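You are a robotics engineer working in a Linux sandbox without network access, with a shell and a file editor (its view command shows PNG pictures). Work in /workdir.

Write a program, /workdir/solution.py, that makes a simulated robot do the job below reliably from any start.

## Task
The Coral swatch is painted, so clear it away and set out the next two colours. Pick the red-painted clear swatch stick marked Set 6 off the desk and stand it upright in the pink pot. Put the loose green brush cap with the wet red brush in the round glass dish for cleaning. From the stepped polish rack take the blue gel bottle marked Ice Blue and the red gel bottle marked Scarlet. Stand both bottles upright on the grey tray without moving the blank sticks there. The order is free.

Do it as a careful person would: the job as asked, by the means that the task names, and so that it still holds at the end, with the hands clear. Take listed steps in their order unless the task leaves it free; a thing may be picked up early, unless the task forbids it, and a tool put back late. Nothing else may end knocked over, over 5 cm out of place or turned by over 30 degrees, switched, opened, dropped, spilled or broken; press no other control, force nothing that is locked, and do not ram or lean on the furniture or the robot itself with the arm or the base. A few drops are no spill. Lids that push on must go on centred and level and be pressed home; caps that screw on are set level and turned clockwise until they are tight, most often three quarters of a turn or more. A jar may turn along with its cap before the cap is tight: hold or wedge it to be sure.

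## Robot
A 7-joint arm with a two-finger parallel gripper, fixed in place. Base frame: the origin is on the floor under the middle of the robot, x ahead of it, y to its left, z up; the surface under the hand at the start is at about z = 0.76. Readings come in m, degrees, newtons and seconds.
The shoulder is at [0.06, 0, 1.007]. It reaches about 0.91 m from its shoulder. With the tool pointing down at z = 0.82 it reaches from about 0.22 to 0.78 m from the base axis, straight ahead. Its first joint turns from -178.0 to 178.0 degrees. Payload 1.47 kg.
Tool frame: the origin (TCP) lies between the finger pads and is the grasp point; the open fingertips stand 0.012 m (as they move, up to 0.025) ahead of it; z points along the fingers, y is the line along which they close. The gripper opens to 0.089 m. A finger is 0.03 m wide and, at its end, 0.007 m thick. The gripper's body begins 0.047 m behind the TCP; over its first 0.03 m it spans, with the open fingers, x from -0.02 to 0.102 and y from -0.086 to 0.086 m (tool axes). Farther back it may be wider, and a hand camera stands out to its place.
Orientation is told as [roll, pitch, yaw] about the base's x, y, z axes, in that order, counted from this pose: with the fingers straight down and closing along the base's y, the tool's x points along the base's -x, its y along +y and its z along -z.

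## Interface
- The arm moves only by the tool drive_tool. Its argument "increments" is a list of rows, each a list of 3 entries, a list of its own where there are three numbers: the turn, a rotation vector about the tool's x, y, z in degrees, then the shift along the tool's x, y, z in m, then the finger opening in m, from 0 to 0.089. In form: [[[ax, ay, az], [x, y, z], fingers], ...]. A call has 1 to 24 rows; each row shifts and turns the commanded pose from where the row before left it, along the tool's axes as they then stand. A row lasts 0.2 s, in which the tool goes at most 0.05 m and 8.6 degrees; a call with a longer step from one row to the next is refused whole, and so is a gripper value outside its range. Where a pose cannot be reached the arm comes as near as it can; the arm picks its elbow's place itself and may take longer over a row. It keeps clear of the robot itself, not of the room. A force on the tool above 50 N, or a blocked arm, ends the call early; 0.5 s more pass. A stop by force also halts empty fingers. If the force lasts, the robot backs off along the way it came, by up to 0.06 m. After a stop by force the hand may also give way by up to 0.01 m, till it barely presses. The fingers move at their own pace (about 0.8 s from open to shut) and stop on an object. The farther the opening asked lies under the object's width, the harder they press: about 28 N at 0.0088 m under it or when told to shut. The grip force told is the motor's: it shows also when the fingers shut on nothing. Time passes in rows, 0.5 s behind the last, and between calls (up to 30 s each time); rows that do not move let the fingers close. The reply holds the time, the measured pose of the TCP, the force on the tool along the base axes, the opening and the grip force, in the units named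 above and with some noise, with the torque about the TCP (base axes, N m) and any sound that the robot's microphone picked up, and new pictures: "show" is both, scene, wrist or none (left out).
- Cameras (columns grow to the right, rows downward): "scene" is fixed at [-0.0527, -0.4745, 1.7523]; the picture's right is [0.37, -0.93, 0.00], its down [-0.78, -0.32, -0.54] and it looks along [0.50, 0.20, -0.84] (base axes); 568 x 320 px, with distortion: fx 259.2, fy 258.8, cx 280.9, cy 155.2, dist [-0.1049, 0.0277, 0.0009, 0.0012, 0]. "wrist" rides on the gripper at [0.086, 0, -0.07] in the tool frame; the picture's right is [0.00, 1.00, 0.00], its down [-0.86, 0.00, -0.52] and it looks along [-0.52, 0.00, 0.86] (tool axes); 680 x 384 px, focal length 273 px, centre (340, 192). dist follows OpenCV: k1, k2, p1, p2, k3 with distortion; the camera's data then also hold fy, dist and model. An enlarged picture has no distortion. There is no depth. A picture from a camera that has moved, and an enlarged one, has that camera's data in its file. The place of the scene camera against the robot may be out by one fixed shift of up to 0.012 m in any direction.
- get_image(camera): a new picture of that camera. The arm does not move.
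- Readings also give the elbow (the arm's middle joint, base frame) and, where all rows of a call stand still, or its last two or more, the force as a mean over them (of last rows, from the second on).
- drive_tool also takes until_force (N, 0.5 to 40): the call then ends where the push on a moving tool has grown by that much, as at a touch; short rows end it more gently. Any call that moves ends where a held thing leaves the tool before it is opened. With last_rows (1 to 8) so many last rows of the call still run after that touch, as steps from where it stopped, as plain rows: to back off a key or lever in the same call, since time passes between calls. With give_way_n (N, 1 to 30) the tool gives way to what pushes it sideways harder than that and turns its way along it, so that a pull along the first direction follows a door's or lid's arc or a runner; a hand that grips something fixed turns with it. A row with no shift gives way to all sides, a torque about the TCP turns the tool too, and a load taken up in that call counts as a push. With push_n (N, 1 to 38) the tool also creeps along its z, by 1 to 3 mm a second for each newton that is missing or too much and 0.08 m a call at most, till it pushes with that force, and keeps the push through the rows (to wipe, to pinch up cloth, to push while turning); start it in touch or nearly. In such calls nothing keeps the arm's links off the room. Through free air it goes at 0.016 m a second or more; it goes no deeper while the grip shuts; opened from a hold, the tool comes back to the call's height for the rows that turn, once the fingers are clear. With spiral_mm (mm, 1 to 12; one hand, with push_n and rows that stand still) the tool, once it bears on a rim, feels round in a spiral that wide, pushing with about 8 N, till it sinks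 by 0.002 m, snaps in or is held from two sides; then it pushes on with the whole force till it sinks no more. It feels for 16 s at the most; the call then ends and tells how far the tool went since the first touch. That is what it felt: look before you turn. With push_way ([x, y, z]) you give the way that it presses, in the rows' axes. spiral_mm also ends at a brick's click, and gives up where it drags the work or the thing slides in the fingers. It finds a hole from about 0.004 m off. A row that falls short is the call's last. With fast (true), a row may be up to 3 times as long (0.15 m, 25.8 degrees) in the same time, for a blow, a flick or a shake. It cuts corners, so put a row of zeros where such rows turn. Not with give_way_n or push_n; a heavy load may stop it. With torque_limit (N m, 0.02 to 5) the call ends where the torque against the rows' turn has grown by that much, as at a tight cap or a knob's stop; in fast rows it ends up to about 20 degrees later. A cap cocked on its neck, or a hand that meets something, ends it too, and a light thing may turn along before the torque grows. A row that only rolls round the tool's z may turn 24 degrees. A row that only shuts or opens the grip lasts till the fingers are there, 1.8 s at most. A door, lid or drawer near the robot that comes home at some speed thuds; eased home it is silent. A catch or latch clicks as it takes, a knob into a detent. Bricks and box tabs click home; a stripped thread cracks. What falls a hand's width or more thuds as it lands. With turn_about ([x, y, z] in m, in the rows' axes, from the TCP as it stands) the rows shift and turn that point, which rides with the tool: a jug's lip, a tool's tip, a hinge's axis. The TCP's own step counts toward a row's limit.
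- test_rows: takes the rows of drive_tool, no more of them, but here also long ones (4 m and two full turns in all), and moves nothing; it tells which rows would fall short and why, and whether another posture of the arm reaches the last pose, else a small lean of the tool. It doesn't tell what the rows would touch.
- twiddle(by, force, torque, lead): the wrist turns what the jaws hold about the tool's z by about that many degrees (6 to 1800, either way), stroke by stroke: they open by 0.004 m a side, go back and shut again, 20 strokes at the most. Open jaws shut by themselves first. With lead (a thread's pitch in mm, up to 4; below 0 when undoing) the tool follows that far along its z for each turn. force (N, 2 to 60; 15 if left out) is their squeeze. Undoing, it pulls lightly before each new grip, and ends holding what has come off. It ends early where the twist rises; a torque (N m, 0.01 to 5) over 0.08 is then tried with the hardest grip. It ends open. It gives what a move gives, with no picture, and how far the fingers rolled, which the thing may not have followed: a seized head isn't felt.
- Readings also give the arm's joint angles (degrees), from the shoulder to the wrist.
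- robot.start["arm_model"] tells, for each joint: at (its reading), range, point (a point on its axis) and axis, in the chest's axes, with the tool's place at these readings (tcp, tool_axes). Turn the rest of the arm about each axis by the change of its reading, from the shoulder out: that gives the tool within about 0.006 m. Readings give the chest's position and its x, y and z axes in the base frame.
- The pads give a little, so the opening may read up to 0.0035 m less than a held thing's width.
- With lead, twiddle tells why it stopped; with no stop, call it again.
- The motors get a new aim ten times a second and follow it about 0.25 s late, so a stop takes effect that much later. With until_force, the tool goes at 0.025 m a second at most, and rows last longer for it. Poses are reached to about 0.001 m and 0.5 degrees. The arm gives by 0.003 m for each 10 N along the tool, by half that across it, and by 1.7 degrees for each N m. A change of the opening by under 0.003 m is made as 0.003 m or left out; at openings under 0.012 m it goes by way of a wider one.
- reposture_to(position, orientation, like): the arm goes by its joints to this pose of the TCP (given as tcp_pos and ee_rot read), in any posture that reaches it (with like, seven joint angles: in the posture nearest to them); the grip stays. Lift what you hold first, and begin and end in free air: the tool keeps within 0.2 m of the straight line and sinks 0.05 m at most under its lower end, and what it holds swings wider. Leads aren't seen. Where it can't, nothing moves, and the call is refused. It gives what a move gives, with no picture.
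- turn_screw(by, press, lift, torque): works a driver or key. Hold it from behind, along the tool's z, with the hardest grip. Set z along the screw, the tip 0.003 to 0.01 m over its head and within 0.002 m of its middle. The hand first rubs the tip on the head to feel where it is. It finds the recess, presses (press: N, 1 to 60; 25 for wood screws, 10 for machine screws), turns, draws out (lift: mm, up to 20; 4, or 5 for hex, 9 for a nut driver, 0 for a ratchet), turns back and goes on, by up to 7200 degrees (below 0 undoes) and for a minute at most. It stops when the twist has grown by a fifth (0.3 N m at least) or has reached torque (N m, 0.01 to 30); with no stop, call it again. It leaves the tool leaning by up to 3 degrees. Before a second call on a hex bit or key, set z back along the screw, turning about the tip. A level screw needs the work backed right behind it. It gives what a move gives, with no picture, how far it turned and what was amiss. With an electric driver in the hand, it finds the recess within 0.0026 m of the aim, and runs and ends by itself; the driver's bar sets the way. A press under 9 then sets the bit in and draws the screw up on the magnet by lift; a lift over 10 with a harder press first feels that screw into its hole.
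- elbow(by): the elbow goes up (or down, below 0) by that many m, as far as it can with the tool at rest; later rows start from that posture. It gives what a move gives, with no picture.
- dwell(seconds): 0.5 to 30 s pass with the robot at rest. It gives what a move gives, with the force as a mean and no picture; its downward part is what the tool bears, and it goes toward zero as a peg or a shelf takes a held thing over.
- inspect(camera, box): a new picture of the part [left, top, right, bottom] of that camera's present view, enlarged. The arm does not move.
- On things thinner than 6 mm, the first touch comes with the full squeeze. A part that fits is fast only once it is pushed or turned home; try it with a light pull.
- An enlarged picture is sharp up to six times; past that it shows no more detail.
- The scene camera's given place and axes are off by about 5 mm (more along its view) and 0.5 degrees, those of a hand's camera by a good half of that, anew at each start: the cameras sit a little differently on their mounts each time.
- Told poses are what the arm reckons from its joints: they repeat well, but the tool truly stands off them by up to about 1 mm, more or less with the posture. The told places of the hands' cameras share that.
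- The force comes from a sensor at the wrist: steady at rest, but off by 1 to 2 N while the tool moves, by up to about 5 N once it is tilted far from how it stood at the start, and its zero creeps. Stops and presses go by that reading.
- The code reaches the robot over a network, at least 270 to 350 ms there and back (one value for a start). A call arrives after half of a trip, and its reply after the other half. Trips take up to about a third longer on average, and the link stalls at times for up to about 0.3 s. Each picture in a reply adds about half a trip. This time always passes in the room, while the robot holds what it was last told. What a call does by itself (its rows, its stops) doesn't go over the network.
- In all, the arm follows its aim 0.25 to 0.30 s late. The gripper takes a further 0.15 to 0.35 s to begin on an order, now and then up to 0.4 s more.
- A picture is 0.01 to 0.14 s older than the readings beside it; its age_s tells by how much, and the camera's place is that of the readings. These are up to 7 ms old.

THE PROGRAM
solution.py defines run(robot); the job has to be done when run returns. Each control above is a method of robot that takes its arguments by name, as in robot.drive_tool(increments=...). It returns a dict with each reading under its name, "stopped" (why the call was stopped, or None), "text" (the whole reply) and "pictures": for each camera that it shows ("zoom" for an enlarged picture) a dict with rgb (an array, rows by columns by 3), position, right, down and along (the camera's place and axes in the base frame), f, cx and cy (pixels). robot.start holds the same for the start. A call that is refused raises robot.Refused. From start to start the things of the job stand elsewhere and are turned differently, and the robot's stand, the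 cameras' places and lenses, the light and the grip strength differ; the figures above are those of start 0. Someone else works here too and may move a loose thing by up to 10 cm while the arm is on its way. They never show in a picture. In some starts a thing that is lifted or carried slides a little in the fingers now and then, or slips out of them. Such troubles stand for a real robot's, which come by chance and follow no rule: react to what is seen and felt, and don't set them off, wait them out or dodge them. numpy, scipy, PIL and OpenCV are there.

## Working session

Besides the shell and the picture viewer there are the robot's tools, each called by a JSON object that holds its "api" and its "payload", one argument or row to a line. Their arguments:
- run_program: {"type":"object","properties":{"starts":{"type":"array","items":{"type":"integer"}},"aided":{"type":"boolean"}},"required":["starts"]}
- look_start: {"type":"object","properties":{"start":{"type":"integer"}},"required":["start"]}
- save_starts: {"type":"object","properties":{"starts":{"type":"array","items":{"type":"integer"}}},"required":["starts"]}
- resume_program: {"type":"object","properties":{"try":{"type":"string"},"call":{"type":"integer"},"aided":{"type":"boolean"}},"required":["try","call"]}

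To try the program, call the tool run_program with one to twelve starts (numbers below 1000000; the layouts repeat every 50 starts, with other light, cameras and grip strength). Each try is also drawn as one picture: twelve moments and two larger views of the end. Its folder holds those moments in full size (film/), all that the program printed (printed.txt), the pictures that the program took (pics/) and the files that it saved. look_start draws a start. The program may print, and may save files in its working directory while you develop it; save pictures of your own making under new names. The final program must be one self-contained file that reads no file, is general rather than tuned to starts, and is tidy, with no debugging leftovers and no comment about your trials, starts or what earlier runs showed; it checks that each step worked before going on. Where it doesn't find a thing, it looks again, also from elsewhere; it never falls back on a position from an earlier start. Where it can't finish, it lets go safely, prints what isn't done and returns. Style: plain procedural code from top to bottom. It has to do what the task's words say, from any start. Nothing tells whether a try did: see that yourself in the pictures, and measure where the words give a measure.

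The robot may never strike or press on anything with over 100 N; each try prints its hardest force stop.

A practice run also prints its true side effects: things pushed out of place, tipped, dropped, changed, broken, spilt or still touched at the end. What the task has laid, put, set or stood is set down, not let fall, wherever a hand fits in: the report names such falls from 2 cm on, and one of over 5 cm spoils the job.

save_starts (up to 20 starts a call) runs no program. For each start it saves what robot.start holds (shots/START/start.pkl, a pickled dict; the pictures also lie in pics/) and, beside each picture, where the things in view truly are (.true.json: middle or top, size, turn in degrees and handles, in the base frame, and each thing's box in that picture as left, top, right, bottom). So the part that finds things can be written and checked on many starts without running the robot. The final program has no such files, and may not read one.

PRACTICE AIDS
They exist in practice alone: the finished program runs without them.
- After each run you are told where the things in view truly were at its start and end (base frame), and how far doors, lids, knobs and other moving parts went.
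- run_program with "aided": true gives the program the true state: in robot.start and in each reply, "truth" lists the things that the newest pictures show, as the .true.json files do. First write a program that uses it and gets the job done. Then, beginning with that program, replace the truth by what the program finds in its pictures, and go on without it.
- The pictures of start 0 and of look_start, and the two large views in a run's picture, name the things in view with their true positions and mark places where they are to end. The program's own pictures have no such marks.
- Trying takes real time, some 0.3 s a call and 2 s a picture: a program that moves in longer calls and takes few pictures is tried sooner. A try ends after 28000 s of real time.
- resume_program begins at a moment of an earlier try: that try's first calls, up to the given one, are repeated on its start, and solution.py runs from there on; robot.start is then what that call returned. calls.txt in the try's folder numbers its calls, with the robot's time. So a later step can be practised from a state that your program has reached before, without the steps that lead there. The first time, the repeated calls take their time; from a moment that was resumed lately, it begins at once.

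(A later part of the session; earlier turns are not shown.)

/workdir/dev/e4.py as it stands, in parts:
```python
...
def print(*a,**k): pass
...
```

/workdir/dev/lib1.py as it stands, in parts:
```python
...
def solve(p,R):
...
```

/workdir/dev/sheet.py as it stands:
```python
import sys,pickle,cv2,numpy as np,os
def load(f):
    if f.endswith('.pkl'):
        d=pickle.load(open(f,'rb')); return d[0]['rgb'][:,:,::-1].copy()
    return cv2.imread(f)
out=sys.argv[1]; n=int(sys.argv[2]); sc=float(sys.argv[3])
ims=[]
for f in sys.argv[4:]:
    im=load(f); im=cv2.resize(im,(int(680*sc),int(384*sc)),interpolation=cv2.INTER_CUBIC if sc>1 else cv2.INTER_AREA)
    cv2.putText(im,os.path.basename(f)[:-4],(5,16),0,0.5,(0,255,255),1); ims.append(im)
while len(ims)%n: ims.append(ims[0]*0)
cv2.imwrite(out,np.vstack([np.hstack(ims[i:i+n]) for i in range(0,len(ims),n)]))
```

```bash
cd /workdir
cat > dev/kin.py <<'E'
import numpy as np, cv2
UP = np.array([0.0, 0.0, 1.0])
DOWN = np.diag([-1.0, 1.0, -1.0])
arm = {}
def turn(v): return cv2.Rodrigues(np.asarray(v, float))[0]
def turn_vector(R): return cv2.Rodrigues(R)[0].ravel()
def way(deg): return np.array([np.cos(np.radians(deg)), np.sin(np.radians(deg)), 0.0])
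def bearing(v): return float(np.degrees(np.arctan2(v[1], v[0])))
def attitude(heading, lean):
    return turn(UP*np.radians(heading)) @ turn([0, -np.radians(lean), 0]) @ np.diag([1.0, -1.0, -1.0])
def load(start):
    m = start['arm_model']; chest = np.array(start['chest position'])
    arm.update(at=np.array(m['at']), limits=np.array(m['range']), points=np.array(m['point'])+chest,
               axes=np.array(m['axis'])/np.linalg.norm(m['axis'], axis=1)[:, None], tcp=np.array(m['tcp'])+chest, tool=np.array(m['tool_axes']).T)
def forward(q):
    R, t, points, axes = np.eye(3), np.zeros(3), [], []
    for p, a, angle in zip(arm['points'], arm['axes'], np.radians(q-arm['at'])):
        points.append(R@p+t); axes.append(R@a)
        Q = turn(a*angle)
        t = t+R@(p-Q@p); R = R@Q
    return R@arm['tcp']+t, R@arm['tool'], np.array(points), np.array(axes)
def inverse(p, R, q):
    q = np.array(q, float)
    for _ in range(40):
        tcp, tool, points, axes = forward(q)
        miss = np.r_[p-tcp, 0.3*turn_vector(R@tool.T)]
        if np.linalg.norm(miss) < 5e-4: return q
        J = np.vstack([np.cross(axes, tcp-points).T, 0.3*axes.T])
        step = J.T@np.linalg.solve(J@J.T+1e-4*np.eye(6), miss)
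        q = np.clip(q+np.degrees(step*min(1, 0.4/np.abs(step).max())), arm['limits'][:,0]+2, arm['limits'][:,1]-2)
    return None
def segdist(P,a,b):
    t=np.clip((P-a)@(b-a)/((b-a)@(b-a)),0,1); return np.linalg.norm(P-a-t[:,None]*(b-a),axis=1).min()
def selfgap(q):
    tcp,tool,pts,ax=forward(q)
    P=np.array([pts[5],tcp-tool[:,2]*0.26,tcp-tool[:,2]*0.18,tcp-tool[:,2]*0.1,tcp+tool@[0.06,0,-0.07],tcp])
    return min(segdist(P,pts[0]-UP*0.27,pts[0]),segdist(P,pts[0],pts[2]))
def postures(p,R):
    j1=bearing(p-arm['points'][0]); out=[]
    for sw in (0,-40,40):
        for j5,j6 in ((0,60),(80,50),(-80,50),(0,-30),(150,40),(-150,40)):
            for j7 in (-120,0,120):
                q=inverse(p,R,[j1+sw,25,-sw,110,j5,j6,j7])
                if q is None: continue
                margin=np.minimum(q-arm['limits'][:,0],arm['limits'][:,1]-q).min()
                g=selfgap(q); pts=forward(q)[2]
                if g<0.14 or margin<6: continue
                out.append((abs(q[2])*0.3+max(0,30-margin)*3+max(0,25-abs(q[5]))*1+abs(q[4])*0.1+max(0,0.2-g)*1000,q,g,pts[5][2],pts[3][2]))
    out.sort(key=lambda t:t[0]); return out
E
cat > dev/t1.py <<'E'
import sys,json,pickle,time; sys.path.insert(0,'dev')
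from kin import *
np.set_printoptions(precision=0,suppress=True)
for s in range(20):
    d=pickle.load(open(f'shots/{s}/start.pkl','rb')); load(d)
    T={t['name']:t for c in('scene','wrist') for t in json.load(open(f'shots/{s}/pics/000_{c}.true.json'))['things']}
    if 'swatch stick' not in T: continue
    st=T['swatch stick']; c=np.array(st['centre']); c[2]=0.76; pot=np.array(T['brush pot']['centre'])
    for lean in (45,30):
        t0=time.time()
        R=attitude(st['yaw']+180,lean); g=c+way(st['yaw'])*0.016; p=g-R@[-0.0155,0,0.0255]
        o=postures(p,R); v=pot-g
        print(s,lean,'dh',round((st['yaw']+180-bearing(c-[0.06,0,0])+180)%360-180),'pot back %.2f side %.2f'%(v@way(st['yaw']),v@way(st['yaw']+90)), (round(o[0][0]),o[0][1],*np.round(o[0][2:],2).tolist()) if o else None, round(time.time()-t0,1))
E
python3 dev/t1.py | sed 's/array//'
```

```text
0 45 dh -162 pot back -0.18 side 0.20 (51, ([-41.,  81., -33.,  23.,  17., 122., 158.]), 0.32, 1.01, 1.01) 0.3
0 30 dh -162 pot back -0.18 side 0.20 (20, ([-16.,  63., -55.,  74.,  33.,  93., 144.]), 0.4, 1.03, 1.11) 0.2
1 45 dh 125 pot back -0.40 side -0.10 (13, ([-114.,   34.,   40.,  118.,    7.,   71., -143.]), 0.37, 1.01, 1.23) 0.2
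1 30 dh 125 pot back -0.40 side -0.10 (14, ([-114.,   21.,   44.,  131.,    7.,   56., -141.]), 0.36, 1.03, 1.27) 0.2
2 45 dh -166 pot back -0.09 side 0.16 (20, ([ 14.,  57., -58.,  97.,  27.,  95., 145.]), 0.39, 1.01, 1.14) 0.2
2 30 dh -166 pot back -0.09 side 0.16 (22, ([ 24.,  46., -64., 115.,  31.,  77., 143.]), 0.37, 1.03, 1.19) 0.2
3 45 dh -51 pot back 0.14 side 0.09 (10, ([ 19.,  26.,  -1., 149., 101., -45.,  -6.]), 0.26, 0.91, 1.25) 0.1
3 30 dh -51 pot back 0.14 side 0.09 (14, ([ -1.,  16.,   8., 146., 113., -35., -33.]), 0.27, 0.97, 1.27) 0.1
4 45 dh -126 pot back 0.19 side 0.06 (23, ([ 54.,  25., -65., 144.,  -2.,  64., 146.]), 0.25, 1.01, 1.26) 0.2
4 30 dh -126 pot back 0.19 side 0.06 (26, ([-41.,  31.,  33., 129., 145., -59.,   0.]), 0.23, 0.97, 1.24) 0.2
6 45 dh 42 pot back 0.10 side -0.31 (9, ([-81.,  33.,  -2., 133., -88., -44.,  21.]), 0.32, 0.91, 1.23) 0.1
6 30 dh 42 pot back 0.10 side -0.31 (10, ([ -53.,   13.,   -3.,  139.,   73.,   23., -114.]), 0.34, 1.02, 1.28) 0.1
7 45 dh -96 pot back 0.13 side -0.03 (24, ([ -9.,  38.,  24., 129., 132., -66.,  -2.]), 0.26, 0.91, 1.21) 0.2
7 30 dh -96 pot back 0.13 side -0.03 (20, ([-14.,  24.,  21., 136., 139., -51., -15.]), 0.26, 0.97, 1.25) 0.2
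8 45 dh -64 pot back 0.11 side 0.06 (14, ([ 31.,  33.,  -6., 133., 119., -48., -20.]), 0.3, 0.91, 1.22) 0.1
8 30 dh -64 pot back 0.11 side 0.06 (14, ([  0.,   0.,  -2., 153., -60.,  34., 130.]), 0.28, 1.03, 1.3) 0.2
9 45 dh 106 pot back -0.47 side -0.33 (4, ([ -69.,   42.,    0.,   92.,   37.,   78., -143.]), 0.4, 1.01, 1.19) 0.2
9 30 dh 106 pot back -0.47 side -0.33 (3, ([ -63.,   33.,    0.,  103.,   30.,   63., -136.]), 0.4, 1.03, 1.22) 0.2
10 45 dh 136 pot back -0.49 side 0.08 (11, ([ -85.,   44.,   35.,   99.,    1.,   82., -144.]), 0.4, 1.01, 1.19) 0.2
10 30 dh 136 pot back -0.49 side 0.08 (10, ([ -82.,   29.,   32.,  115.,    2.,   65., -145.]), 0.4, 1.03, 1.24) 0.2
11 45 dh 86 pot back -0.35 side -0.10 (16, ([ -58.,   37.,    7.,  123., -140.,  -55.,   23.]), 0.31, 0.91, 1.21) 0.2
11 30 dh 86 pot back -0.35 side -0.10 (13, ([ -32.,   -1.,    0.,  154.,   44.,   44., -140.]), 0.27, 1.03, 1.3) 0.2
12 45 dh 104 pot back -0.12 side -0.15 (5, ([ -83.,   32.,    6.,  110.,   36.,   70., -145.]), 0.4, 1.01, 1.23) 0.2
12 30 dh 104 pot back -0.12 side -0.15 (3, ([ -71.,   23.,   -0.,  119.,   32.,   57., -139.]), 0.39, 1.03, 1.26) 0.2
13 45 dh -150 pot back -0.18 side 0.40 (15, ([ -4.,  55., -45.,  86.,  14.,  92., 143.]), 0.4, 1.01, 1.14) 0.2
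13 30 dh -150 pot back -0.18 side 0.40 (15, ([ -1.,  40., -44., 106.,  13.,  73., 144.]), 0.4, 1.03, 1.21) 0.2
14 45 dh -16 pot back 0.42 side -0.21 (72, ([  21.,   -6.,  -56.,  162., -143.,   28.,  155.]), 0.19, 1.01, 1.3) 0.2
14 30 dh -16 pot back 0.42 side -0.21 (38, ([ -43.,    0.,   -1.,  153., -122.,    6.,  131.]), 0.25, 1.03, 1.3) 0.1
16 45 dh 122 pot back -0.41 side -0.14 (11, ([ -91.,   34.,   28.,  112.,   15.,   73., -145.]), 0.4, 1.01, 1.23) 0.2
16 30 dh 122 pot back -0.41 side -0.14 (8, ([ -81.,   21.,   20.,  124.,   17.,   59., -145.]), 0.38, 1.03, 1.26) 0.2
17 45 dh 14 pot back 0.15 side -0.14 (114, ([ -35.,  -10.,    5.,  168.,  148.,   26., -163.]), 0.16, 1.02, 1.3) 0.2
17 30 dh 14 pot back 0.15 side -0.14 (55, ([ -20.,   -5.,    1.,  158.,  131.,    5., -137.]), 0.21, 1.03, 1.3) 0.1
18 45 dh -158 pot back -0.11 side 0.35 (20, ([  8.,  56., -59., 101.,  25.,  91., 140.]), 0.39, 1.0, 1.15) 0.2
18 30 dh -158 pot back -0.11 side 0.35 (22, ([ 17.,  44., -65., 118.,  28.,  74., 139.]), 0.37, 1.03, 1.2) 0.2
19 45 dh 108 pot back -0.44 side -0.32 (4, ([ -61.,   41.,    0.,   93.,   36.,   78., -144.]), 0.4, 1.01, 1.19) 0.2
19 30 dh 108 pot back -0.44 side -0.32 (3, ([ -56.,   32.,    0.,  105.,   29.,   63., -138.]), 0.4, 1.03, 1.23) 0.1
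```

```bash
cd /workdir; cat > dev/motion.py <<'E'
import cv2
import numpy as np
from scipy.spatial.transform import Rotation

UP = np.array([0.0, 0.0, 1.0])
DOWN = np.diag([-1.0, 1.0, -1.0])
DESK = 0.76
OPEN = 0.089
CAMERA = np.array([0.086, 0.0, -0.07])
CORNER = np.array([-0.0155, 0.0, 0.0255])
arm = {}
now = {}

class Stopped(Exception): pass

def turn(v): return cv2.Rodrigues(np.asarray(v, float))[0]
def turn_vector(R): return Rotation.from_matrix(R).as_rotvec()
def way(deg): return np.array([np.cos(np.radians(deg)), np.sin(np.radians(deg)), 0.0])
def bearing(v): return float(np.degrees(np.arctan2(v[1], v[0])))
def outward(p): return bearing(p - arm['points'][0])
def at_height(p, z): return np.array([p[0], p[1], z])
def attitude(heading, lean):
    return turn(UP*np.radians(heading)) @ turn([0, -np.radians(lean), 0]) @ np.diag([1.0, -1.0, -1.0])
def begin(robot):
    m = robot.start['arm_model']; chest = np.array(robot.start['chest position'])
    arm.update(at=np.array(m['at']), limits=np.array(m['range']), points=np.array(m['point'])+chest,
               axes=np.array(m['axis'])/np.linalg.norm(m['axis'], axis=1)[:, None], tcp=np.array(m['tcp'])+chest, tool=np.array(m['tool_axes']).T)
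    now.update(robot=robot, opening=OPEN)
    read(robot.start); now.update(p=now['tcp'], R=now['tool'])
def read(r):
    now.update(tcp=np.array(r['tcp_pos']), tool=Rotation.from_euler('xyz', r['ee_rot'], degrees=True).as_matrix()@DOWN,
               q=np.array(r['joint angles']), width=r['width'], force=np.array(r['contact_force']), stopped=r['stopped'], reply=r)
    return r
def forward(q):
    R, t, points, axes = np.eye(3), np.zeros(3), [], []
    for p, a, angle in zip(arm['points'], arm['axes'], np.radians(q-arm['at'])):
        points.append(R@p+t); axes.append(R@a)
        Q = turn(a*angle)
        t = t+R@(p-Q@p); R = R@Q
    return R@arm['tcp']+t, R@arm['tool'], np.array(points), np.array(axes)
def inverse(p, R, q):
    q = np.array(q, float)
    for _ in range(40):
        tcp, tool, points, axes = forward(q)
        miss = np.r_[p-tcp, 0.3*turn_vector(R@tool.T)]
        if np.linalg.norm(miss) < 5e-4: return q
        J = np.vstack([np.cross(axes, tcp-points).T, 0.3*axes.T])
        step = J.T@np.linalg.solve(J@J.T+1e-4*np.eye(6), miss)
        q = np.clip(q+np.degrees(step*min(1, 0.4/np.abs(step).max())), arm['limits'][:,0]+2, arm['limits'][:,1]-2)
    return None
def segdist(P,a,b):
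    t=np.clip((P-a)@(b-a)/((b-a)@(b-a)),0,1); return np.linalg.norm(P-a-t[:,None]*(b-a),axis=1).min()
def strain(q):
    tcp,tool,pts,ax=forward(q)
    P=np.array([pts[5],tcp-tool[:,2]*0.26,tcp-tool[:,2]*0.18,tcp-tool[:,2]*0.1,tcp+tool@[0.06,0,-0.07],tcp])
    g=min(segdist(P,pts[0]-UP*0.27,pts[0]),segdist(P,pts[0],pts[2]))
    margin=np.minimum(q-arm['limits'][:,0],arm['limits'][:,1]-q).min()
    if g<0.15 or margin<6 or pts[3][2]<DESK+0.2: return np.inf
    return abs(q[2])*0.3+max(0,25-margin)*3+abs(q[4])*0.1+max(0,0.22-g)*1000+max(0,DESK+0.2-pts[5][2])*600+max(0,25-abs(q[5]))*abs(np.sin(np.radians(q[4])))
def posture(poses):
    """postures for the last pose that also reach the others"""
    p,R=poses[-1]; j1=outward(p); out=[]
    for sw in (0,-40,40):
        for j5,j6 in ((0,60),(80,50),(-80,50),(0,-30),(150,40),(-150,40)):
            for j7 in (-120,0,120):
                q=inverse(p,R,[j1+sw,25,-sw,110,j5,j6,j7])
                if q is not None and np.isfinite(strain(q)): out.append((strain(q),q))
    out.sort(key=lambda t:t[0]); best=(np.inf,None)
    for c,q in out[:8]:
        for p,R in poses[-2::-1]:
            q=inverse(p,R,q)
            if q is None: c=np.inf; break
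            c=max(c,strain(q))
        if c<best[0]: best=(c,q)
    return best
def drive(rows, **kw):
    r=read(now['robot'].drive_tool(increments=rows, **kw))
    if r['stopped']: now.update(p=now['tcp'], R=now['tool'])
    return r
def glide(p, R=None, opening=None, step=0.04, spin=7.0, **kw):
    p0,R0=now['p'],now['R']; R=R0 if R is None else R
    if opening is not None: now['opening']=opening
    rv=turn_vector(R0.T@R)
    n=int(max(1,np.ceil(np.linalg.norm(p-p0)/step),np.ceil(np.degrees(np.linalg.norm(rv))/spin)))
    rows=[[np.degrees(rv/n).tolist(),((R0@turn(rv*i/n)).T@(p-p0)/n).tolist(),now['opening']] for i in range(n)]
    for i in range(0,n,24):
        drive(rows[i:i+24],**kw)
        if now['stopped']: break
    else: now.update(p=p,R=R)
    log('glide',p,'err',((p-now['tcp'])*1000).round(1),round(np.degrees(np.linalg.norm(turn_vector(R@now['tool'].T))),1),'q',now['q'].round(),'F',now['force'],'w',now['width'],now['reply']['finger_force'],'t',now['reply']['clock'],(now['stopped'] or '')[:70])
    return not now['stopped']
def pause(opening=None, rows=2):
    if opening is not None: now['opening']=opening
    drive([[[0,0,0],[0,0,0],now['opening']]]*rows)
    log('pause',now['tcp'],'F',now['force'],'w',now['width'],now['reply']['finger_force'],(now['stopped'] or '')[:70])
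def swing(p,R,q=None):
    if q is None: q=posture([(p,R)])[1]
    e=Rotation.from_matrix(R@DOWN).as_euler('xyz',degrees=True)
    read(now['robot'].reposture_to(position=p.tolist(),orientation=e.tolist(),like=q.tolist()))
    s=now['stopped']
    log('swing',p,q.round(),'->',now['q'].round(),'t',now['reply']['clock'],now['width'],s)
    pause(rows=1); now.update(p=now['tcp'],R=now['tool'])
    return not s
def press(dist, force=2.0, d=-UP, step=0.002):
    return not glide(now['p']+d*dist, step=step, until_force=force)
def project(pic, P):
    d = np.atleast_2d(P) - pic['position']
    z = d @ pic['along']
    return np.c_[pic['cx']+pic['f']*(d @ pic['right'])/z, pic['cy']+pic['f']*(d @ pic['down'])/z]
E
cat > dev/devlog.py <<'E'
import pickle, json
np.set_printoptions(precision=4, suppress=True, linewidth=200)
LOGF=open('log.txt','w'); PICS=[]
def log(*a): print(*a,file=LOGF,flush=True)
def keep(tag,r,pic):
    n=len(PICS); PICS.append(tag)
    name='p%03d_%s'%(n,tag); cv2.imwrite(name+'.png',pic['rgb'][:,:,::-1])
    pickle.dump(dict(pic={k:v for k,v in pic.items() if k!='rgb'},truth=r.get('truth'),tcp=now['tcp'],tool=now['tool'],width=now['width']),open(name+'.pkl','wb'))
    log('PIC',name)
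E
cat > dev/a1.py <<'E'
def shot(tag):
    r=now['robot'].get_image(camera='wrist'); now['pic']=r['pictures']['wrist']; now['truth']=r['truth']; keep(tag,r,now['pic']); return now['pic']
def zoom(tag,P,k):
    pic=now['pic']; u,v=project(pic,P)[0]; w,h=680/k,384/k
    l=np.clip(u-w/2,0,680-w); t=np.clip(v-h/2,0,384-h)
    r=now['robot'].inspect(camera='wrist',box=[int(l),int(t),int(l+w),int(t+h)]); keep(tag,r,r['pictures']['zoom'])
def true(name,near,src=None):
    l=[t for t in (src or now['truth']) if t['name']==name]
    if not l: return None
    t=min(l,key=lambda t:np.linalg.norm(np.array(t.get('centre',t.get('top')))-near))
    t=dict(t); t['c']=np.array(t.get('centre',t.get('top'))); log('TRUE',name,t['c'],t.get('yaw'),t.get('tilt'),t.get('foot_top_z')); return t
SAFE=DESK+0.22
def rise():
    if now['p'][2]<SAFE-0.005: glide(at_height(now['p'],SAFE))
def over(P,h=0.24):
    R=attitude(outward(P),31 if np.linalg.norm((P-arm['points'][0])[:2])>0.36 else 15)
    p=at_height(P,DESK)-R@(CAMERA+np.array([-0.517,0,0.856])*h)
    rise(); swing(at_height(p,max(p[2],SAFE)),R); glide(p,R)
def moved(name,a,b):
    if b is None or np.linalg.norm(a['c']-b['c'])>0.006:
        print('MOVED',name,a['c'],b and b['c'],'yaw',a.get('yaw'),b and b.get('yaw'),'t',now['reply']['clock'],'tcp',now['tcp']); return True
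def dropped(name,c):
    pause(rows=3); shot('drop'); t=true(name,c); print('DROP',name,'tcp',now['tcp'],'t',now['reply']['clock'],'->',t and (t['c'],t['tilt']))
def do_stick(W):
    for attempt in range(4):
        glide(now['p'],opening=OPEN)
        over(W['pot']['c'],0.3); shot('pot'); t=true('brush pot',W['pot']['c']); moved('pot',W['pot'],t); W['pot']=t; pot=t['c']
        over(W['stick']['c']); shot('stick'); t=true('swatch stick',W['stick']['c']); moved('stick',W['stick'],t); W['stick']=t; zoom('stickz',t['c'],2.5)
        along=0.016 if int(now['robot'].start['tcp_pos'][0]*1e4)%2 else 0.036
        g=at_height(t['c'],DESK)+way(t['yaw'])*along
        v=pot-g; back=v@way(t['yaw']); side=abs(v@way(t['yaw']+90))
        best=None
        for lean in ((30,) if 0<back<0.19 and side<0.11 else (45,38,30)):
            R=attitude(t['yaw']+180,lean); p=g-R@CORNER
            c,q=posture([(at_height(p,SAFE),R),(p+UP*0.1,R),(p,R)]); c+=(45-lean)*2
            if best is None or c<best[0]: best=(c,q,lean,R,p)
        c,q,lean,R,p=best; print('stick lean',lean,'along',along,'cost',round(c))
        rise(); swing(at_height(p,SAFE),R,q); glide(p+UP*0.03,R,0.024); pause(); shot('stickhover'); zoom('stickhoverz',t['c'],2.5)
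        t2=true('swatch stick',t['c'])
        if moved('stick',t,t2): W['stick']=t2 or t; continue
        glide(p+UP*0.005); press(0.012); glide(now['p']-UP*0.002); pause(0.005,1); pause()
        glide(now['p']+UP*0.015,step=0.003)
        if now['width']<0.008: dropped('swatch stick',t['c']); continue
        ok=glide(at_height(p,SAFE),step=0.03)
        k=outward(pot); phi=10; R2=attitude(k,lean-90+phi)
        foot_tool=CORNER+R.T@way(t['yaw']+180)*(0.05+along)
        foot=at_height(pot,DESK+0.007)-way(k)*0.009
        p2=foot-R2@foot_tool
        c,q=posture([(at_height(p2,SAFE),R2),(p2,R2)])
        ok=ok and swing(at_height(p2,SAFE),R2,q) and glide(p2+UP*0.085,R2,step=0.02)
        if not ok or now['width']<0.008: dropped('swatch stick',now['tcp']); W['stick']=true('swatch stick',now['tcp']) or t; continue
        shot('pothover'); zoom('pothoverz',foot+UP*0.08,2.5); s=true('swatch stick',now['tcp']); t2=true('brush pot',pot)
        if moved('pot',W['pot'],t2):
            W['pot']=t2; pot=t2['c']; foot=at_height(pot,DESK+0.007)-way(k)*0.009; p2=foot-R2@foot_tool; glide(p2+UP*0.085)
        glide(p2+UP*0.03,step=0.01); hit=press(0.036,1.0)
        print('stick in pot: over plan mm',round((now['tcp'][2]-p2[2])*1000,1),now['width'],(now['stopped'] or '')[:50])
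        shot('potin'); true('swatch stick',pot)
        pause(0.017,1); pause(); glide(now['p']-R2[:,2]*0.06,step=0.01); rise()
        shot('potdone'); s=true('swatch stick',pot); print('stick end',s and (s['c']-pot,s['tilt'],s['foot_top_z']))
        return
def do_cap(W):
    for attempt in range(4):
        glide(now['p'],opening=OPEN)
        over(W['dish']['c']); shot('dish'); t=true('glass dish',W['dish']['c']); moved('dish',W['dish'],t); W['dish']=t; dish=t['c']; zoom('dishz',dish,2.5)
        over(W['cap']['c']); shot('cap'); t=true('brush cap',W['cap']['c']); moved('cap',W['cap'],t); W['cap']=t; zoom('capz',t['c'],2.5)
        b=t['yaw']+90
        g=at_height(t['c'],DESK+0.0075)-way(b)*0.014
        R=attitude(b+180,0); p=at_height(g,DESK+0.0255+0.002)
        c,q=posture([(at_height(p,SAFE),R),(p,R)])
        rise(); swing(at_height(p,SAFE),R,q); glide(p+UP*0.04,R,0.03); pause(); shot('caphover'); zoom('caphoverz',t['c'],2.5)
        t2=true('brush cap',t['c'])
        if moved('cap',t,t2): W['cap']=t2 or t; continue
        glide(p,step=0.01); pause(0.005,1); pause()
        ok=now['width']>0.011 and glide(at_height(p,DESK+0.13),step=0.02)
        k=outward(dish); R2=attitude(k,38)
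        tip_tool=R.T@(g+way(b)*0.044-p)
        tip=at_height(dish,DESK+0.009)-way(k)*0.017
        p2=tip-R2@tip_tool
        ok=ok and glide(p2+UP*0.1,R2) and glide(p2+UP*0.04,step=0.02)
        if not ok or now['width']<0.011: dropped('brush cap',now['tcp']); W['cap']=true('brush cap',now['tcp']) or t; continue
        shot('dishhover'); zoom('dishhoverz',dish,2); true('brush cap',now['tcp']); t2=true('glass dish',dish)
        if moved('dish',W['dish'],t2):
            W['dish']=t2; dish=t2['c']; tip=at_height(dish,DESK+0.009)-way(k)*0.017; p2=tip-R2@tip_tool; glide(p2+UP*0.04)
        glide(p2+UP*0.012,step=0.01); press(0.02,1.0)
        print('cap in dish: over plan mm',round((now['tcp'][2]-p2[2])*1000,1),now['width'],(now['stopped'] or '')[:50])
        shot('dishin'); true('brush cap',dish)
        pause(0.022,1); pause(); glide(now['p']-R2[:,2]*0.05,step=0.01); rise()
        shot('dishdone'); zoom('dishdonez',dish,3); s=true('brush cap',dish); print('cap end',s and (s['c']-dish,s['tilt'],s['foot_top_z']))
        return
def polar(b,r,z): return at_height(arm['points'][0]+way(b)*r,z)
def do_bottle(W,name,side):
    for attempt in range(3):
        glide(now['p'],opening=OPEN)
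        over(W['tray']['c'],0.28); shot('tray'); t=true('swatch tray',W['tray']['c']); moved('tray',W['tray'],t); W['tray']=t; tray=t['c']; zoom('trayz',tray,1.8)
        t=W[name]; k=outward(t['c']); R=attitude(k,55)
        top=t['c']+UP*0.044; p=top-UP*0.010-R@np.array([0,0,0.012])
        rise(); swing(at_height(p-way(k)*0.12,SAFE),R); shot(name+'far'); zoom(name+'farz',top,2.5)
        glide(p-R[:,2]*0.035+UP*0.02,R,0.032); pause(); shot(name+'hover'); zoom(name+'hoverz',top,3)
        t2=true('gel polish bottle',t['c'])
        if moved(name,t,t2): W[name]=t2 or t; continue
        glide(p,step=0.01); shot(name+'at'); t2=true('gel polish bottle',t['c'])
        if moved(name,t,t2): W[name]=t2 or t; glide(p-R[:,2]*0.035+UP*0.02); continue
        pause(0.0,1); pause()
        drop=p[2]-(t['c'][2]-0.02)
        ok=now['width']>0.011 and glide(p+UP*0.05,step=0.01)
        if ok: shot(name+'held'); zoom(name+'heldz',top+UP*0.04,3); true('gel polish bottle',now['tcp'])
        spot=at_height(tray,DESK+0.003)+np.array([-0.046,side*0.027,0]); k2=outward(spot); R2=attitude(k2,55)
        off=R.T@(t['c']-UP*0.02-p); p2=spot-R2@off
        z=DESK+0.07+drop
        ok=ok and glide(polar(k,0.72,now['p'][2])) and glide(polar(k,0.56,z))
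        for b in np.linspace(k,k2,4)[1:]: ok=ok and glide(polar(b,0.56,z),attitude(b,55))
        ok=ok and glide(at_height(p2,z)) and glide(p2+UP*0.02,step=0.02)
        if not ok or now['width']<0.011: dropped('gel polish bottle',now['tcp']); return
        shot(name+'trayhover'); zoom(name+'trayhoverz',spot,2.5); true('gel polish bottle',now['tcp']); t2=true('swatch tray',tray); moved('tray',W['tray'],t2)
        press(0.03,1.5)
        print(name,'on tray: over plan mm',round((now['tcp'][2]-p2[2])*1000,1),now['width'],(now['stopped'] or '')[:50])
        pause(0.028,1); pause(); glide(now['p']-R2[:,2]*0.03+UP*0.03,step=0.01); rise()
        shot(name+'done'); s=true('gel polish bottle',spot); print(name,'end',s and (s['c']-spot,s['tilt']))
        return
def run(robot):
    begin(robot); seen=list(robot.start['truth'])
    for b in (-50,-10,30) if now['tcp'][1]<0 else (30,-10,-50):
        swing(polar(b,0.5,1.1),attitude(b,38)); shot('survey'); seen+=now['truth']
    W=dict(stick=true('swatch stick',np.array([0.3,-0.25,0.76]),seen),pot=true('brush pot',UP,seen),dish=true('glass dish',UP,seen),cap=true('brush cap',np.array([0.56,-0.35,0.76]),seen),tray=true('swatch tray',UP,seen))
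    dy=W['tray']['c'][1]+0.595
    W['blue']=true('gel polish bottle',np.array([0.84,0.179+dy,0.785]),seen); W['red']=true('gel polish bottle',np.array([0.908,0.138+dy,0.817]),seen)
    do_stick(W); do_cap(W); do_bottle(W,'blue',-1); do_bottle(W,'red',1)
E
cat dev/motion.py dev/devlog.py dev/a1.py > solution.py
```

```text
(no output)
```

{"api": "run_program", "payload": {
  "starts": [10,2],
  "aided": true
}}

```text
start 10: the program ran to its end; ended at 226 s after 157 calls; force stops 0; side effects: none; picture: runs/009_start10/film.png
truly, at the start (base frame, m): swatch stick middle [0.364, -0.278, 0.762], turned -86.0 degrees; brush pot middle [0.406, 0.204, 0.798], turned 160.0 degrees; gel polish bottle middle [0.84, 0.179, 0.785], turned -121.0 degrees; swatch tray top [0.58, -0.595, 0.763], turned -90.0 degrees; gel polish bottle middle [0.908, 0.138, 0.817], turned -106.0 degrees; brush cap middle [0.566, -0.336, 0.768], turned 16.0 degrees; glass dish middle [0.315, -0.556, 0.775], turned 14.0 degrees; marker cap middle [0.517, -0.112, 0.766], turned 17.0 degrees; marker pen middle [0.501, -0.061, 0.766], turned 17.0 degrees; gel polish bottle middle [0.541, -0.232, 0.78], turned 44.0 degrees; gel polish box lid middle [0.614, -0.058, 0.779], turned to -0.0 degrees (shut 0.0, open 150.0); gel polish box middle [0.616, -0.057, 0.769], turned -72.0 degrees; ten second key middle [0.751, -0.162, 0.851], slid to -0.0 (shut 0.0, open 0.002); thirty second key middle [0.766, -0.18, 0.855], slid to -0.0 (shut 0.0, open 0.002); low heat key middle [0.757, -0.222, 0.851], slid to -0.0 (shut 0.0, open 0.002); mixing cup middle [0.679, -0.039, 0.768], turned -90.0 degrees
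truly, at the end (base frame, m): brush pot middle [0.406, 0.204, 0.798], turned 160.0 degrees; gel polish bottle middle [0.536, -0.624, 0.784], turned 172.0 degrees; swatch tray top [0.58, -0.595, 0.763], turned -90.0 degrees; gel polish bottle middle [0.537, -0.57, 0.783], turned -170.0 degrees; glass dish middle [0.315, -0.557, 0.775], turned 14.0 degrees; brush cap middle [0.537, -0.57, 0.797], turned -170.0 degrees; brush cap middle [0.535, -0.624, 0.798], turned 172.0 degrees; swatch stick middle [0.554, -0.598, 0.765], turned 86.0 degrees; swatch stick middle [0.582, -0.595, 0.765], turned 91.0 degrees; swatch tray middle [0.58, -0.595, 0.764], turned -90.0 degrees; swatch stick middle [0.609, -0.597, 0.765], turned 88.0 degrees; brush cap middle [0.646, -0.421, 0.794], turned -89.0 degrees; swatch stick middle [0.636, -0.595, 0.765], turned 93.0 degrees; brush cap middle [0.673, -0.42, 0.794], turned 3.0 degrees; base coat bottle middle [0.646, -0.421, 0.78], turned -89.0 degrees; top coat bottle middle [0.673, -0.42, 0.78], turned 3.0 degrees
truly, parts that move: gel polish box lid turns from 0 (shut) to 150 (open) degrees: -0 at the start, -0 to -0 on the way, -0 at the end; ten second key slides from 0 (shut) to 2 (open) mm: -0 at the start, -0 to -0 on the way, -0 at the end; thirty second key slides from 0 (shut) to 2 (open) mm: -0 at the start, -0 to -0 on the way, -0 at the end; low heat key slides from 0 (shut) to 2 (open) mm: -0 at the start, -0 to -0 on the way, -0 at the end; sixty second key slides from 0 (shut) to 2 (open) mm: -0 at the start, -0 to -0 on the way, -0 at the end; nail tip case lid turns from 0 (shut) to 115 (open) degrees: -0 at the start, -0 to -0 on the way, -0 at the end; cleanser pump slides from 0 (shut) to 12 (open) mm: -0 at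 the start, -0 to -0 on the way, -0 at the end
stick lean 45 along 0.016 cost 10
stick in pot: over plan mm -1.8 0.0101 stopped in row 18: the force on the tool changed b
stick end (array([-0.014, -0.011,  0.014]), 70, [0.764, 0.859])
cap in dish: over plan mm -3.1 0.0152 stopped in row 11: the force on the tool changed b
cap end (array([ 0.002, -0.004,  0.008]), 55, [0.758, 0.807])
blue on tray: over plan mm 21.9 0.0152 stopped in row 2: the force on the tool changed by
blue end (array([ 0.002, -0.002,  0.021]), 3)
red on tray: over plan mm 17.3 0.0163 stopped in row 4: the force on the tool changed by
red end (array([ 0.003, -0.002,  0.02 ]), 0)

start 2: the program ran to its end; ended at 350 s after 227 calls; force stops 0; side effects: none; picture: runs/009_start2/film.png
truly, at the start (base frame, m): swatch stick middle [0.361, -0.22, 0.762], turned -22.0 degrees; brush pot middle [0.35, -0.04, 0.798], turned 111.0 degrees; gel polish bottle middle [0.84, 0.179, 0.785], turned -121.0 degrees; swatch tray top [0.58, -0.595, 0.763], turned -90.0 degrees; gel polish bottle middle [0.908, 0.138, 0.817], turned -106.0 degrees; brush cap middle [0.566, -0.336, 0.768], turned 16.0 degrees; glass dish middle [0.403, -0.383, 0.775], turned 176.0 degrees; gel polish bottle middle [0.515, -0.191, 0.78], turned -37.0 degrees; marker cap middle [0.517, -0.112, 0.766], turned 17.0 degrees; marker pen middle [0.501, -0.061, 0.766], turned 17.0 degrees
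truly, at the end (base frame, m): brush pot middle [0.35, -0.04, 0.798], turned 111.0 degrees; gel polish bottle middle [0.533, -0.622, 0.783], turned 173.0 degrees; swatch tray top [0.58, -0.595, 0.763], turned -90.0 degrees; gel polish bottle middle [0.539, -0.57, 0.783], turned -165.0 degrees; brush cap middle [0.406, -0.387, 0.782], turned 44.0 degrees; glass dish middle [0.404, -0.384, 0.775], turned 177.0 degrees; brush cap middle [0.539, -0.57, 0.797], turned -165.0 degrees; brush cap middle [0.533, -0.622, 0.797], turned 173.0 degrees; swatch stick middle [0.555, -0.597, 0.765], turned 86.0 degrees; swatch stick middle [0.582, -0.595, 0.765], turned 91.0 degrees; swatch tray middle [0.58, -0.595, 0.764], turned -90.0 degrees; swatch stick middle [0.609, -0.597, 0.765], turned 88.0 degrees; brush cap middle [0.646, -0.421, 0.794], turned -89.0 degrees; swatch stick middle [0.636, -0.595, 0.765], turned 93.0 degrees; brush cap middle [0.673, -0.42, 0.794], turned 3.0 degrees; base coat bottle middle [0.646, -0.421, 0.78], turned -89.0 degrees
truly, parts that move: ten second key slides from 0 (shut) to 2 (open) mm: -0 at the start, -0 to -0 on the way, -0 at the end; gel polish box lid turns from 0 (shut) to 150 (open) degrees: -0 at the start, -0 to -0 on the way, -0 at the end; thirty second key slides from 0 (shut) to 2 (open) mm: -0 at the start, -0 to -0 on the way, -0 at the end; sixty second key slides from 0 (shut) to 2 (open) mm: -0 at the start, -0 to -0 on the way, -0 at the end; low heat key slides from 0 (shut) to 2 (open) mm: -0 at the start, -0 to -0 on the way, -0 at the end; nail tip case lid turns from 0 (shut) to 115 (open) degrees: -0 at the start, -0 to -0 on the way, -0 at the end; cleanser pump slides from 0 (shut) to 12 (open) mm: -0 at the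 start, -0 to -0 on the way, -0 at the end
stick lean 45 along 0.036 cost 21
DROP swatch stick tcp [ 0.4007 -0.2369  0.7964] t 55.2 -> (array([ 0.36 , -0.22 ,  0.762]), 0)
stick lean 45 along 0.036 cost 21
DROP swatch stick tcp [ 0.4    -0.2361  0.797 ] t 100.0 -> (array([ 0.359, -0.22 ,  0.762]), 0)
stick lean 45 along 0.036 cost 21
DROP swatch stick tcp [ 0.3979 -0.236   0.7969] t 146.7 -> (array([ 0.358, -0.22 ,  0.762]), 0)
stick lean 45 along 0.036 cost 21
DROP swatch stick tcp [ 0.3982 -0.2365  0.7973] t 192.2 -> (array([ 0.357, -0.22 ,  0.762]), 0)
cap in dish: over plan mm -4.3 0.0152 stopped in row 11: the force on the tool changed b
cap end (array([ 0.003, -0.004,  0.007]), 55, [0.758, 0.807])
blue on tray: over plan mm 0.2 0.0152 stopped in row 13: the force on the tool changed b
blue end (array([-0.001,  0.   ,  0.02 ]), 0)
red on tray: over plan mm -0.3 0.0163 stopped in row 13: the force on the tool changed b
red end (array([ 0.005, -0.002,  0.02 ]), 0)
```

```bash
cd /workdir; grep -A32 'PIC.*blueheldz' runs/009_start10/log.txt | cut -c1-200 | head -24; echo; grep -m1 -A10 'PIC.*stickhoverz' runs/009_start2/log.txt | cut -c1-220; cd runs/009_start10; python3 ../../dev/sheet.py ../../dev/a.png 4 0.72 p*_stickhover.png p*_stickhoverz.png p*pothover.png p*potin.png p*caphover.png p*dishhover.png p*dishin.png p*dishdonez.png p*bluehover.png p*blueat.png p*blueheldz.png p*bluetrayhover.png p*redhoverz.png p*redheldz.png p*redtrayhoverz.png p*reddone.png
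```

```text
PIC p031_blueheldz
TRUE gel polish bottle [0.844 0.18  0.815] -123.0 0 [0.795, 0.835]
glide [0.7618 0.161  0.8759] err [ 1.3 -0.7 -0.1] 0.3 q [ 13.  39.  -0. 109.  -0. -23.   0.] F [-0.9 -0.2  0.7] w 0.0152 19.5 t 155.3 
glide [0.6058 0.1253 0.8909] err [ 0.3 -0.3 -0.2] 0.3 q [ 13.  17.   0. 145.  -0. -38.   0.] F [-0.8 -0.4  0.5] w 0.0152 20.0 t 157.3 
glide [ 0.6132 -0.0871  0.8909] err [ 0.6 -0.8  0.4] 0.4 q [ -2.  17.  -8. 145.  -4. -38.   5.] F [-1.3  0.1  1. ] w 0.0152 20.2 t 159.4 
glide [ 0.5409 -0.2869  0.8909] err [-0.6 -0.8  1. ] 0.2 q [-16.  18. -17. 145.  -7. -38.   9.] F [-1.3 -0.1  0.9] w 0.0152 19.8 t 162.2 
glide [ 0.3994 -0.4454  0.8909] err [-1.4 -0.9  1.2] 0.2 q [-30.  19. -25. 145. -10. -38.  13.] F [-1.2  0.1  1.1] w 0.0152 19.9 t 164.3 
glide [ 0.528  -0.6142  0.8909] err [-1.1 -1.   1.4] 0.2 q [-50.  45.  -8.  93. -22. -15.  24.] F [-1.1  0.   1. ] w 0.0152 19.9 t 166.5 
glide [ 0.528  -0.6142  0.8439] err [-1.5 -0.2 -1.8] 0.5 q [-48.  51. -10.  92. -19. -19.  24.] F [-1.5  0.5  4.3] w 0.0152 19.6 t 168.0 
PIC p032_bluetrayhover
PIC p033_bluetrayhoverz
TRUE gel polish bottle [ 0.537 -0.625  0.784] 172.0 0 [0.764, 0.804]
TRUE swatch tray [ 0.58  -0.595  0.764] -90.0 0 [0.76, 0.768]
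glide [ 0.528  -0.6142  0.8139] err [ -1.4  -0.5 -31.9] 0.7 q [-48.  51. -11.  92. -19. -20.  24.] F [-1.2  0.1  2.4] w 0.0152 19.7 t 170.4 stopped in row 2: the force on the tool changed by as much a
pause [ 0.529  -0.614   0.8446] F [-1.1 -0.1  1.1] w 0.0283 0.1 
pause [ 0.5291 -0.614   0.8448] F [-0.9  0.   1.2] w 0.0283 0.0 
glide [ 0.5145 -0.5942  0.893 ] err [0.  0.  0.6] 0.6 q [-48.  41. -10. 100. -21. -18.  24.] F [-1.1  0.2  1.1] w 0.0283 0.1 t 176.2 
glide [ 0.5145 -0.5942  0.98  ] err [-0.2  1.6  0.5] 0.7 q [-56.  32.   0.  99. -24.  -6.  22.] F [-1.1  0.1  1.6] w 0.0283 0.1 t 177.7 
PIC p034_bluedone
TRUE gel polish bottle [ 0.536 -0.624  0.784] 172.0 3 [0.763, 0.805]
glide [ 0.5145 -0.5942  0.98  ] err [-0.2  1.8  0.4] 0.6 q [-56.  32.   0.  99. -24.  -7.  22.] F [-1.1  0.2  1.5] w 0.0887 0.1 t 179.9 
swing [ 0.5556 -0.5671  0.98  ] [-49.  36.   0.  77.   0.  36.  -0.] -> [-48.  36.  -1.  77.   1.  36.  -1.] t 182.0 0.0887 None
pause [ 0.5554 -0.5672  0.9797] F [-0.8 -0.1  0.8] w 0.0887 0.1 
glide [ 0.5556 -0.5671  0.9357] err [ 0.1  0.1 -0.7] 0.1 q [-48.  38.  -1.  80.   1.  30.  -1.] F [-0.7  0.2  0.9] w 0.0887 0.0 t 184.3 

PIC p007_stickhoverz
TRUE swatch stick [ 0.361 -0.22   0.762] -22.0 0 [0.76, 0.763]
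glide [ 0.4009 -0.2361  0.794 ] err [ 0.1  1.4 -0.3] 0.4 q [ 11.  58. -56.  92.  27.  98. 146.] F [ 0.  -0.2  0.3] w 0.0237 0.1 t 45.8 
glide [ 0.4009 -0.2361  0.782 ] err [ 0.2  0.9 -7. ] 0.3 q [ 11.  58. -56.  92.  27.  97. 146.] F [-0.8  0.   0.6] w 0.0237 0.1 t 47.7 stopped in row 5: the force on the tool changed by as much as was aske
glide [ 0.4007 -0.237   0.787 ] err [ 0.  0. -2.] 0.1 q [ 11.  58. -56.  92.  27.  97. 146.] F [-1.1  0.7  5.4] w 0.0237 0.5 t 48.7 
pause [ 0.4017 -0.2376  0.7909] F [-0.3  1.8 11.5] w 0.0 22.4 
pause [ 0.4017 -0.2377  0.7909] F [-0.3  1.4 11.6] w 0.0 21.7 
glide [ 0.4007 -0.237   0.802 ] err [ 0.  -0.1  5.7] 0.4 q [ 11.  58. -56.  92.  27.  98. 146.] F [-0.1  0.   0.1] w 0.0 0.1 t 53.8 stopped in row 5: the held thing left the tool; the commanded pose is 
pause [ 0.4007 -0.2369  0.7964] F [-0.3  0.  -0.1] w 0.0039 0.1 
PIC p008_drop
TRUE swatch stick [ 0.36  -0.22   0.762] -22.0 0 [0.76, 0.763]
```

View /workdir/dev/a.png

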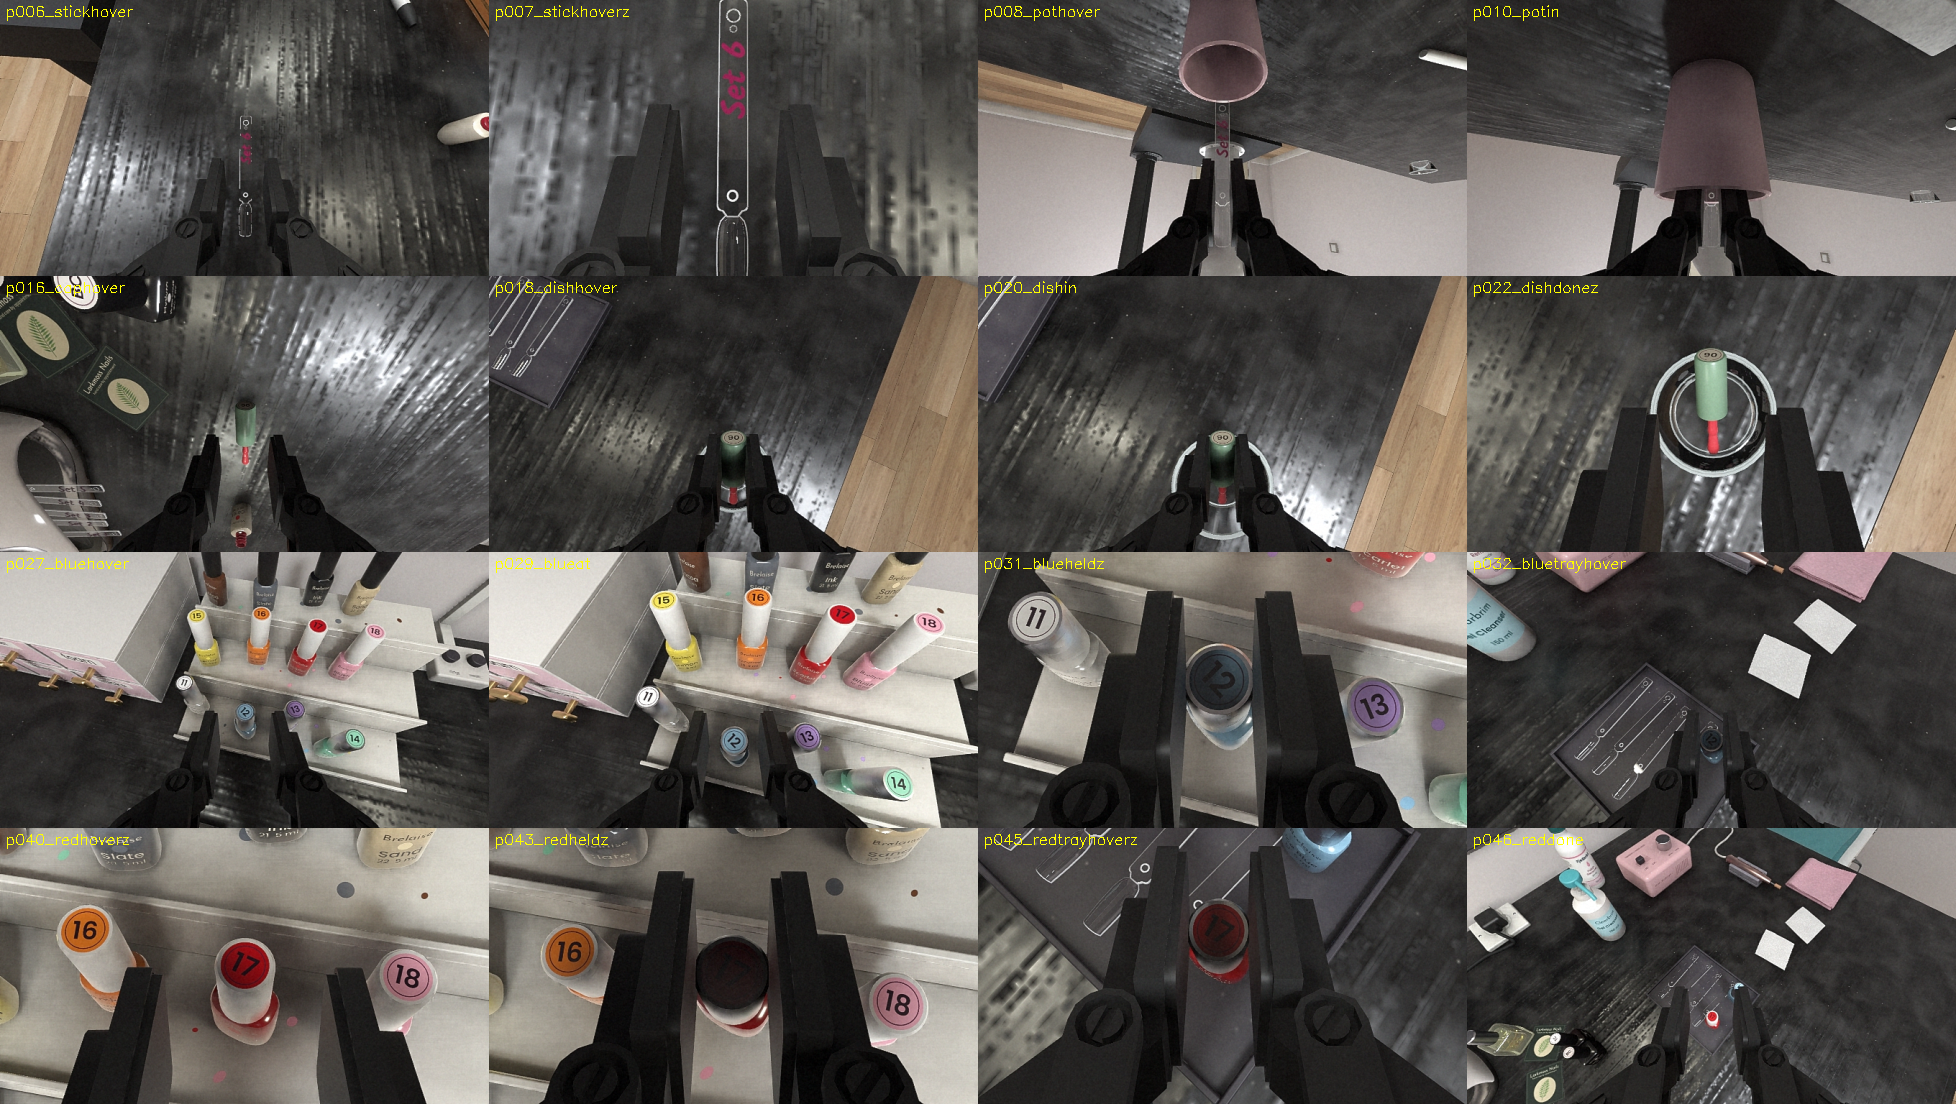

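```bash
cd /workdir
cd runs/009_start2; python3 ../../dev/sheet.py ../../dev/a.png 3 0.95 p00[012]_survey.png; cd /workdir; python3 - <<'E'
import pickle,cv2,numpy as np
ims=[]
for s in range(0,20):
    d=pickle.load(open(f'shots/{s}/start.pkl','rb')); im=d['pictures']['wrist']['rgb'][:,:,::-1]
    im=(255*(im/255.)**0.6).astype(np.uint8)
    c=np.hstack([im[225:275,180:260],im[225:275,420:500]]); c=cv2.resize(c,None,fx=2.4,fy=2.4,interpolation=cv2.INTER_CUBIC); c[:,-2:]=255;c[-2:]=255; ims.append(c)
b=np.vstack([np.hstack(ims[i:i+5]) for i in range(0,20,5)])
a=cv2.imread('dev/a.png'); cv2.imwrite('dev/a.png',np.vstack([a[:,:1920],b[:,:1920]]))
E
```

```text
(no output)
```

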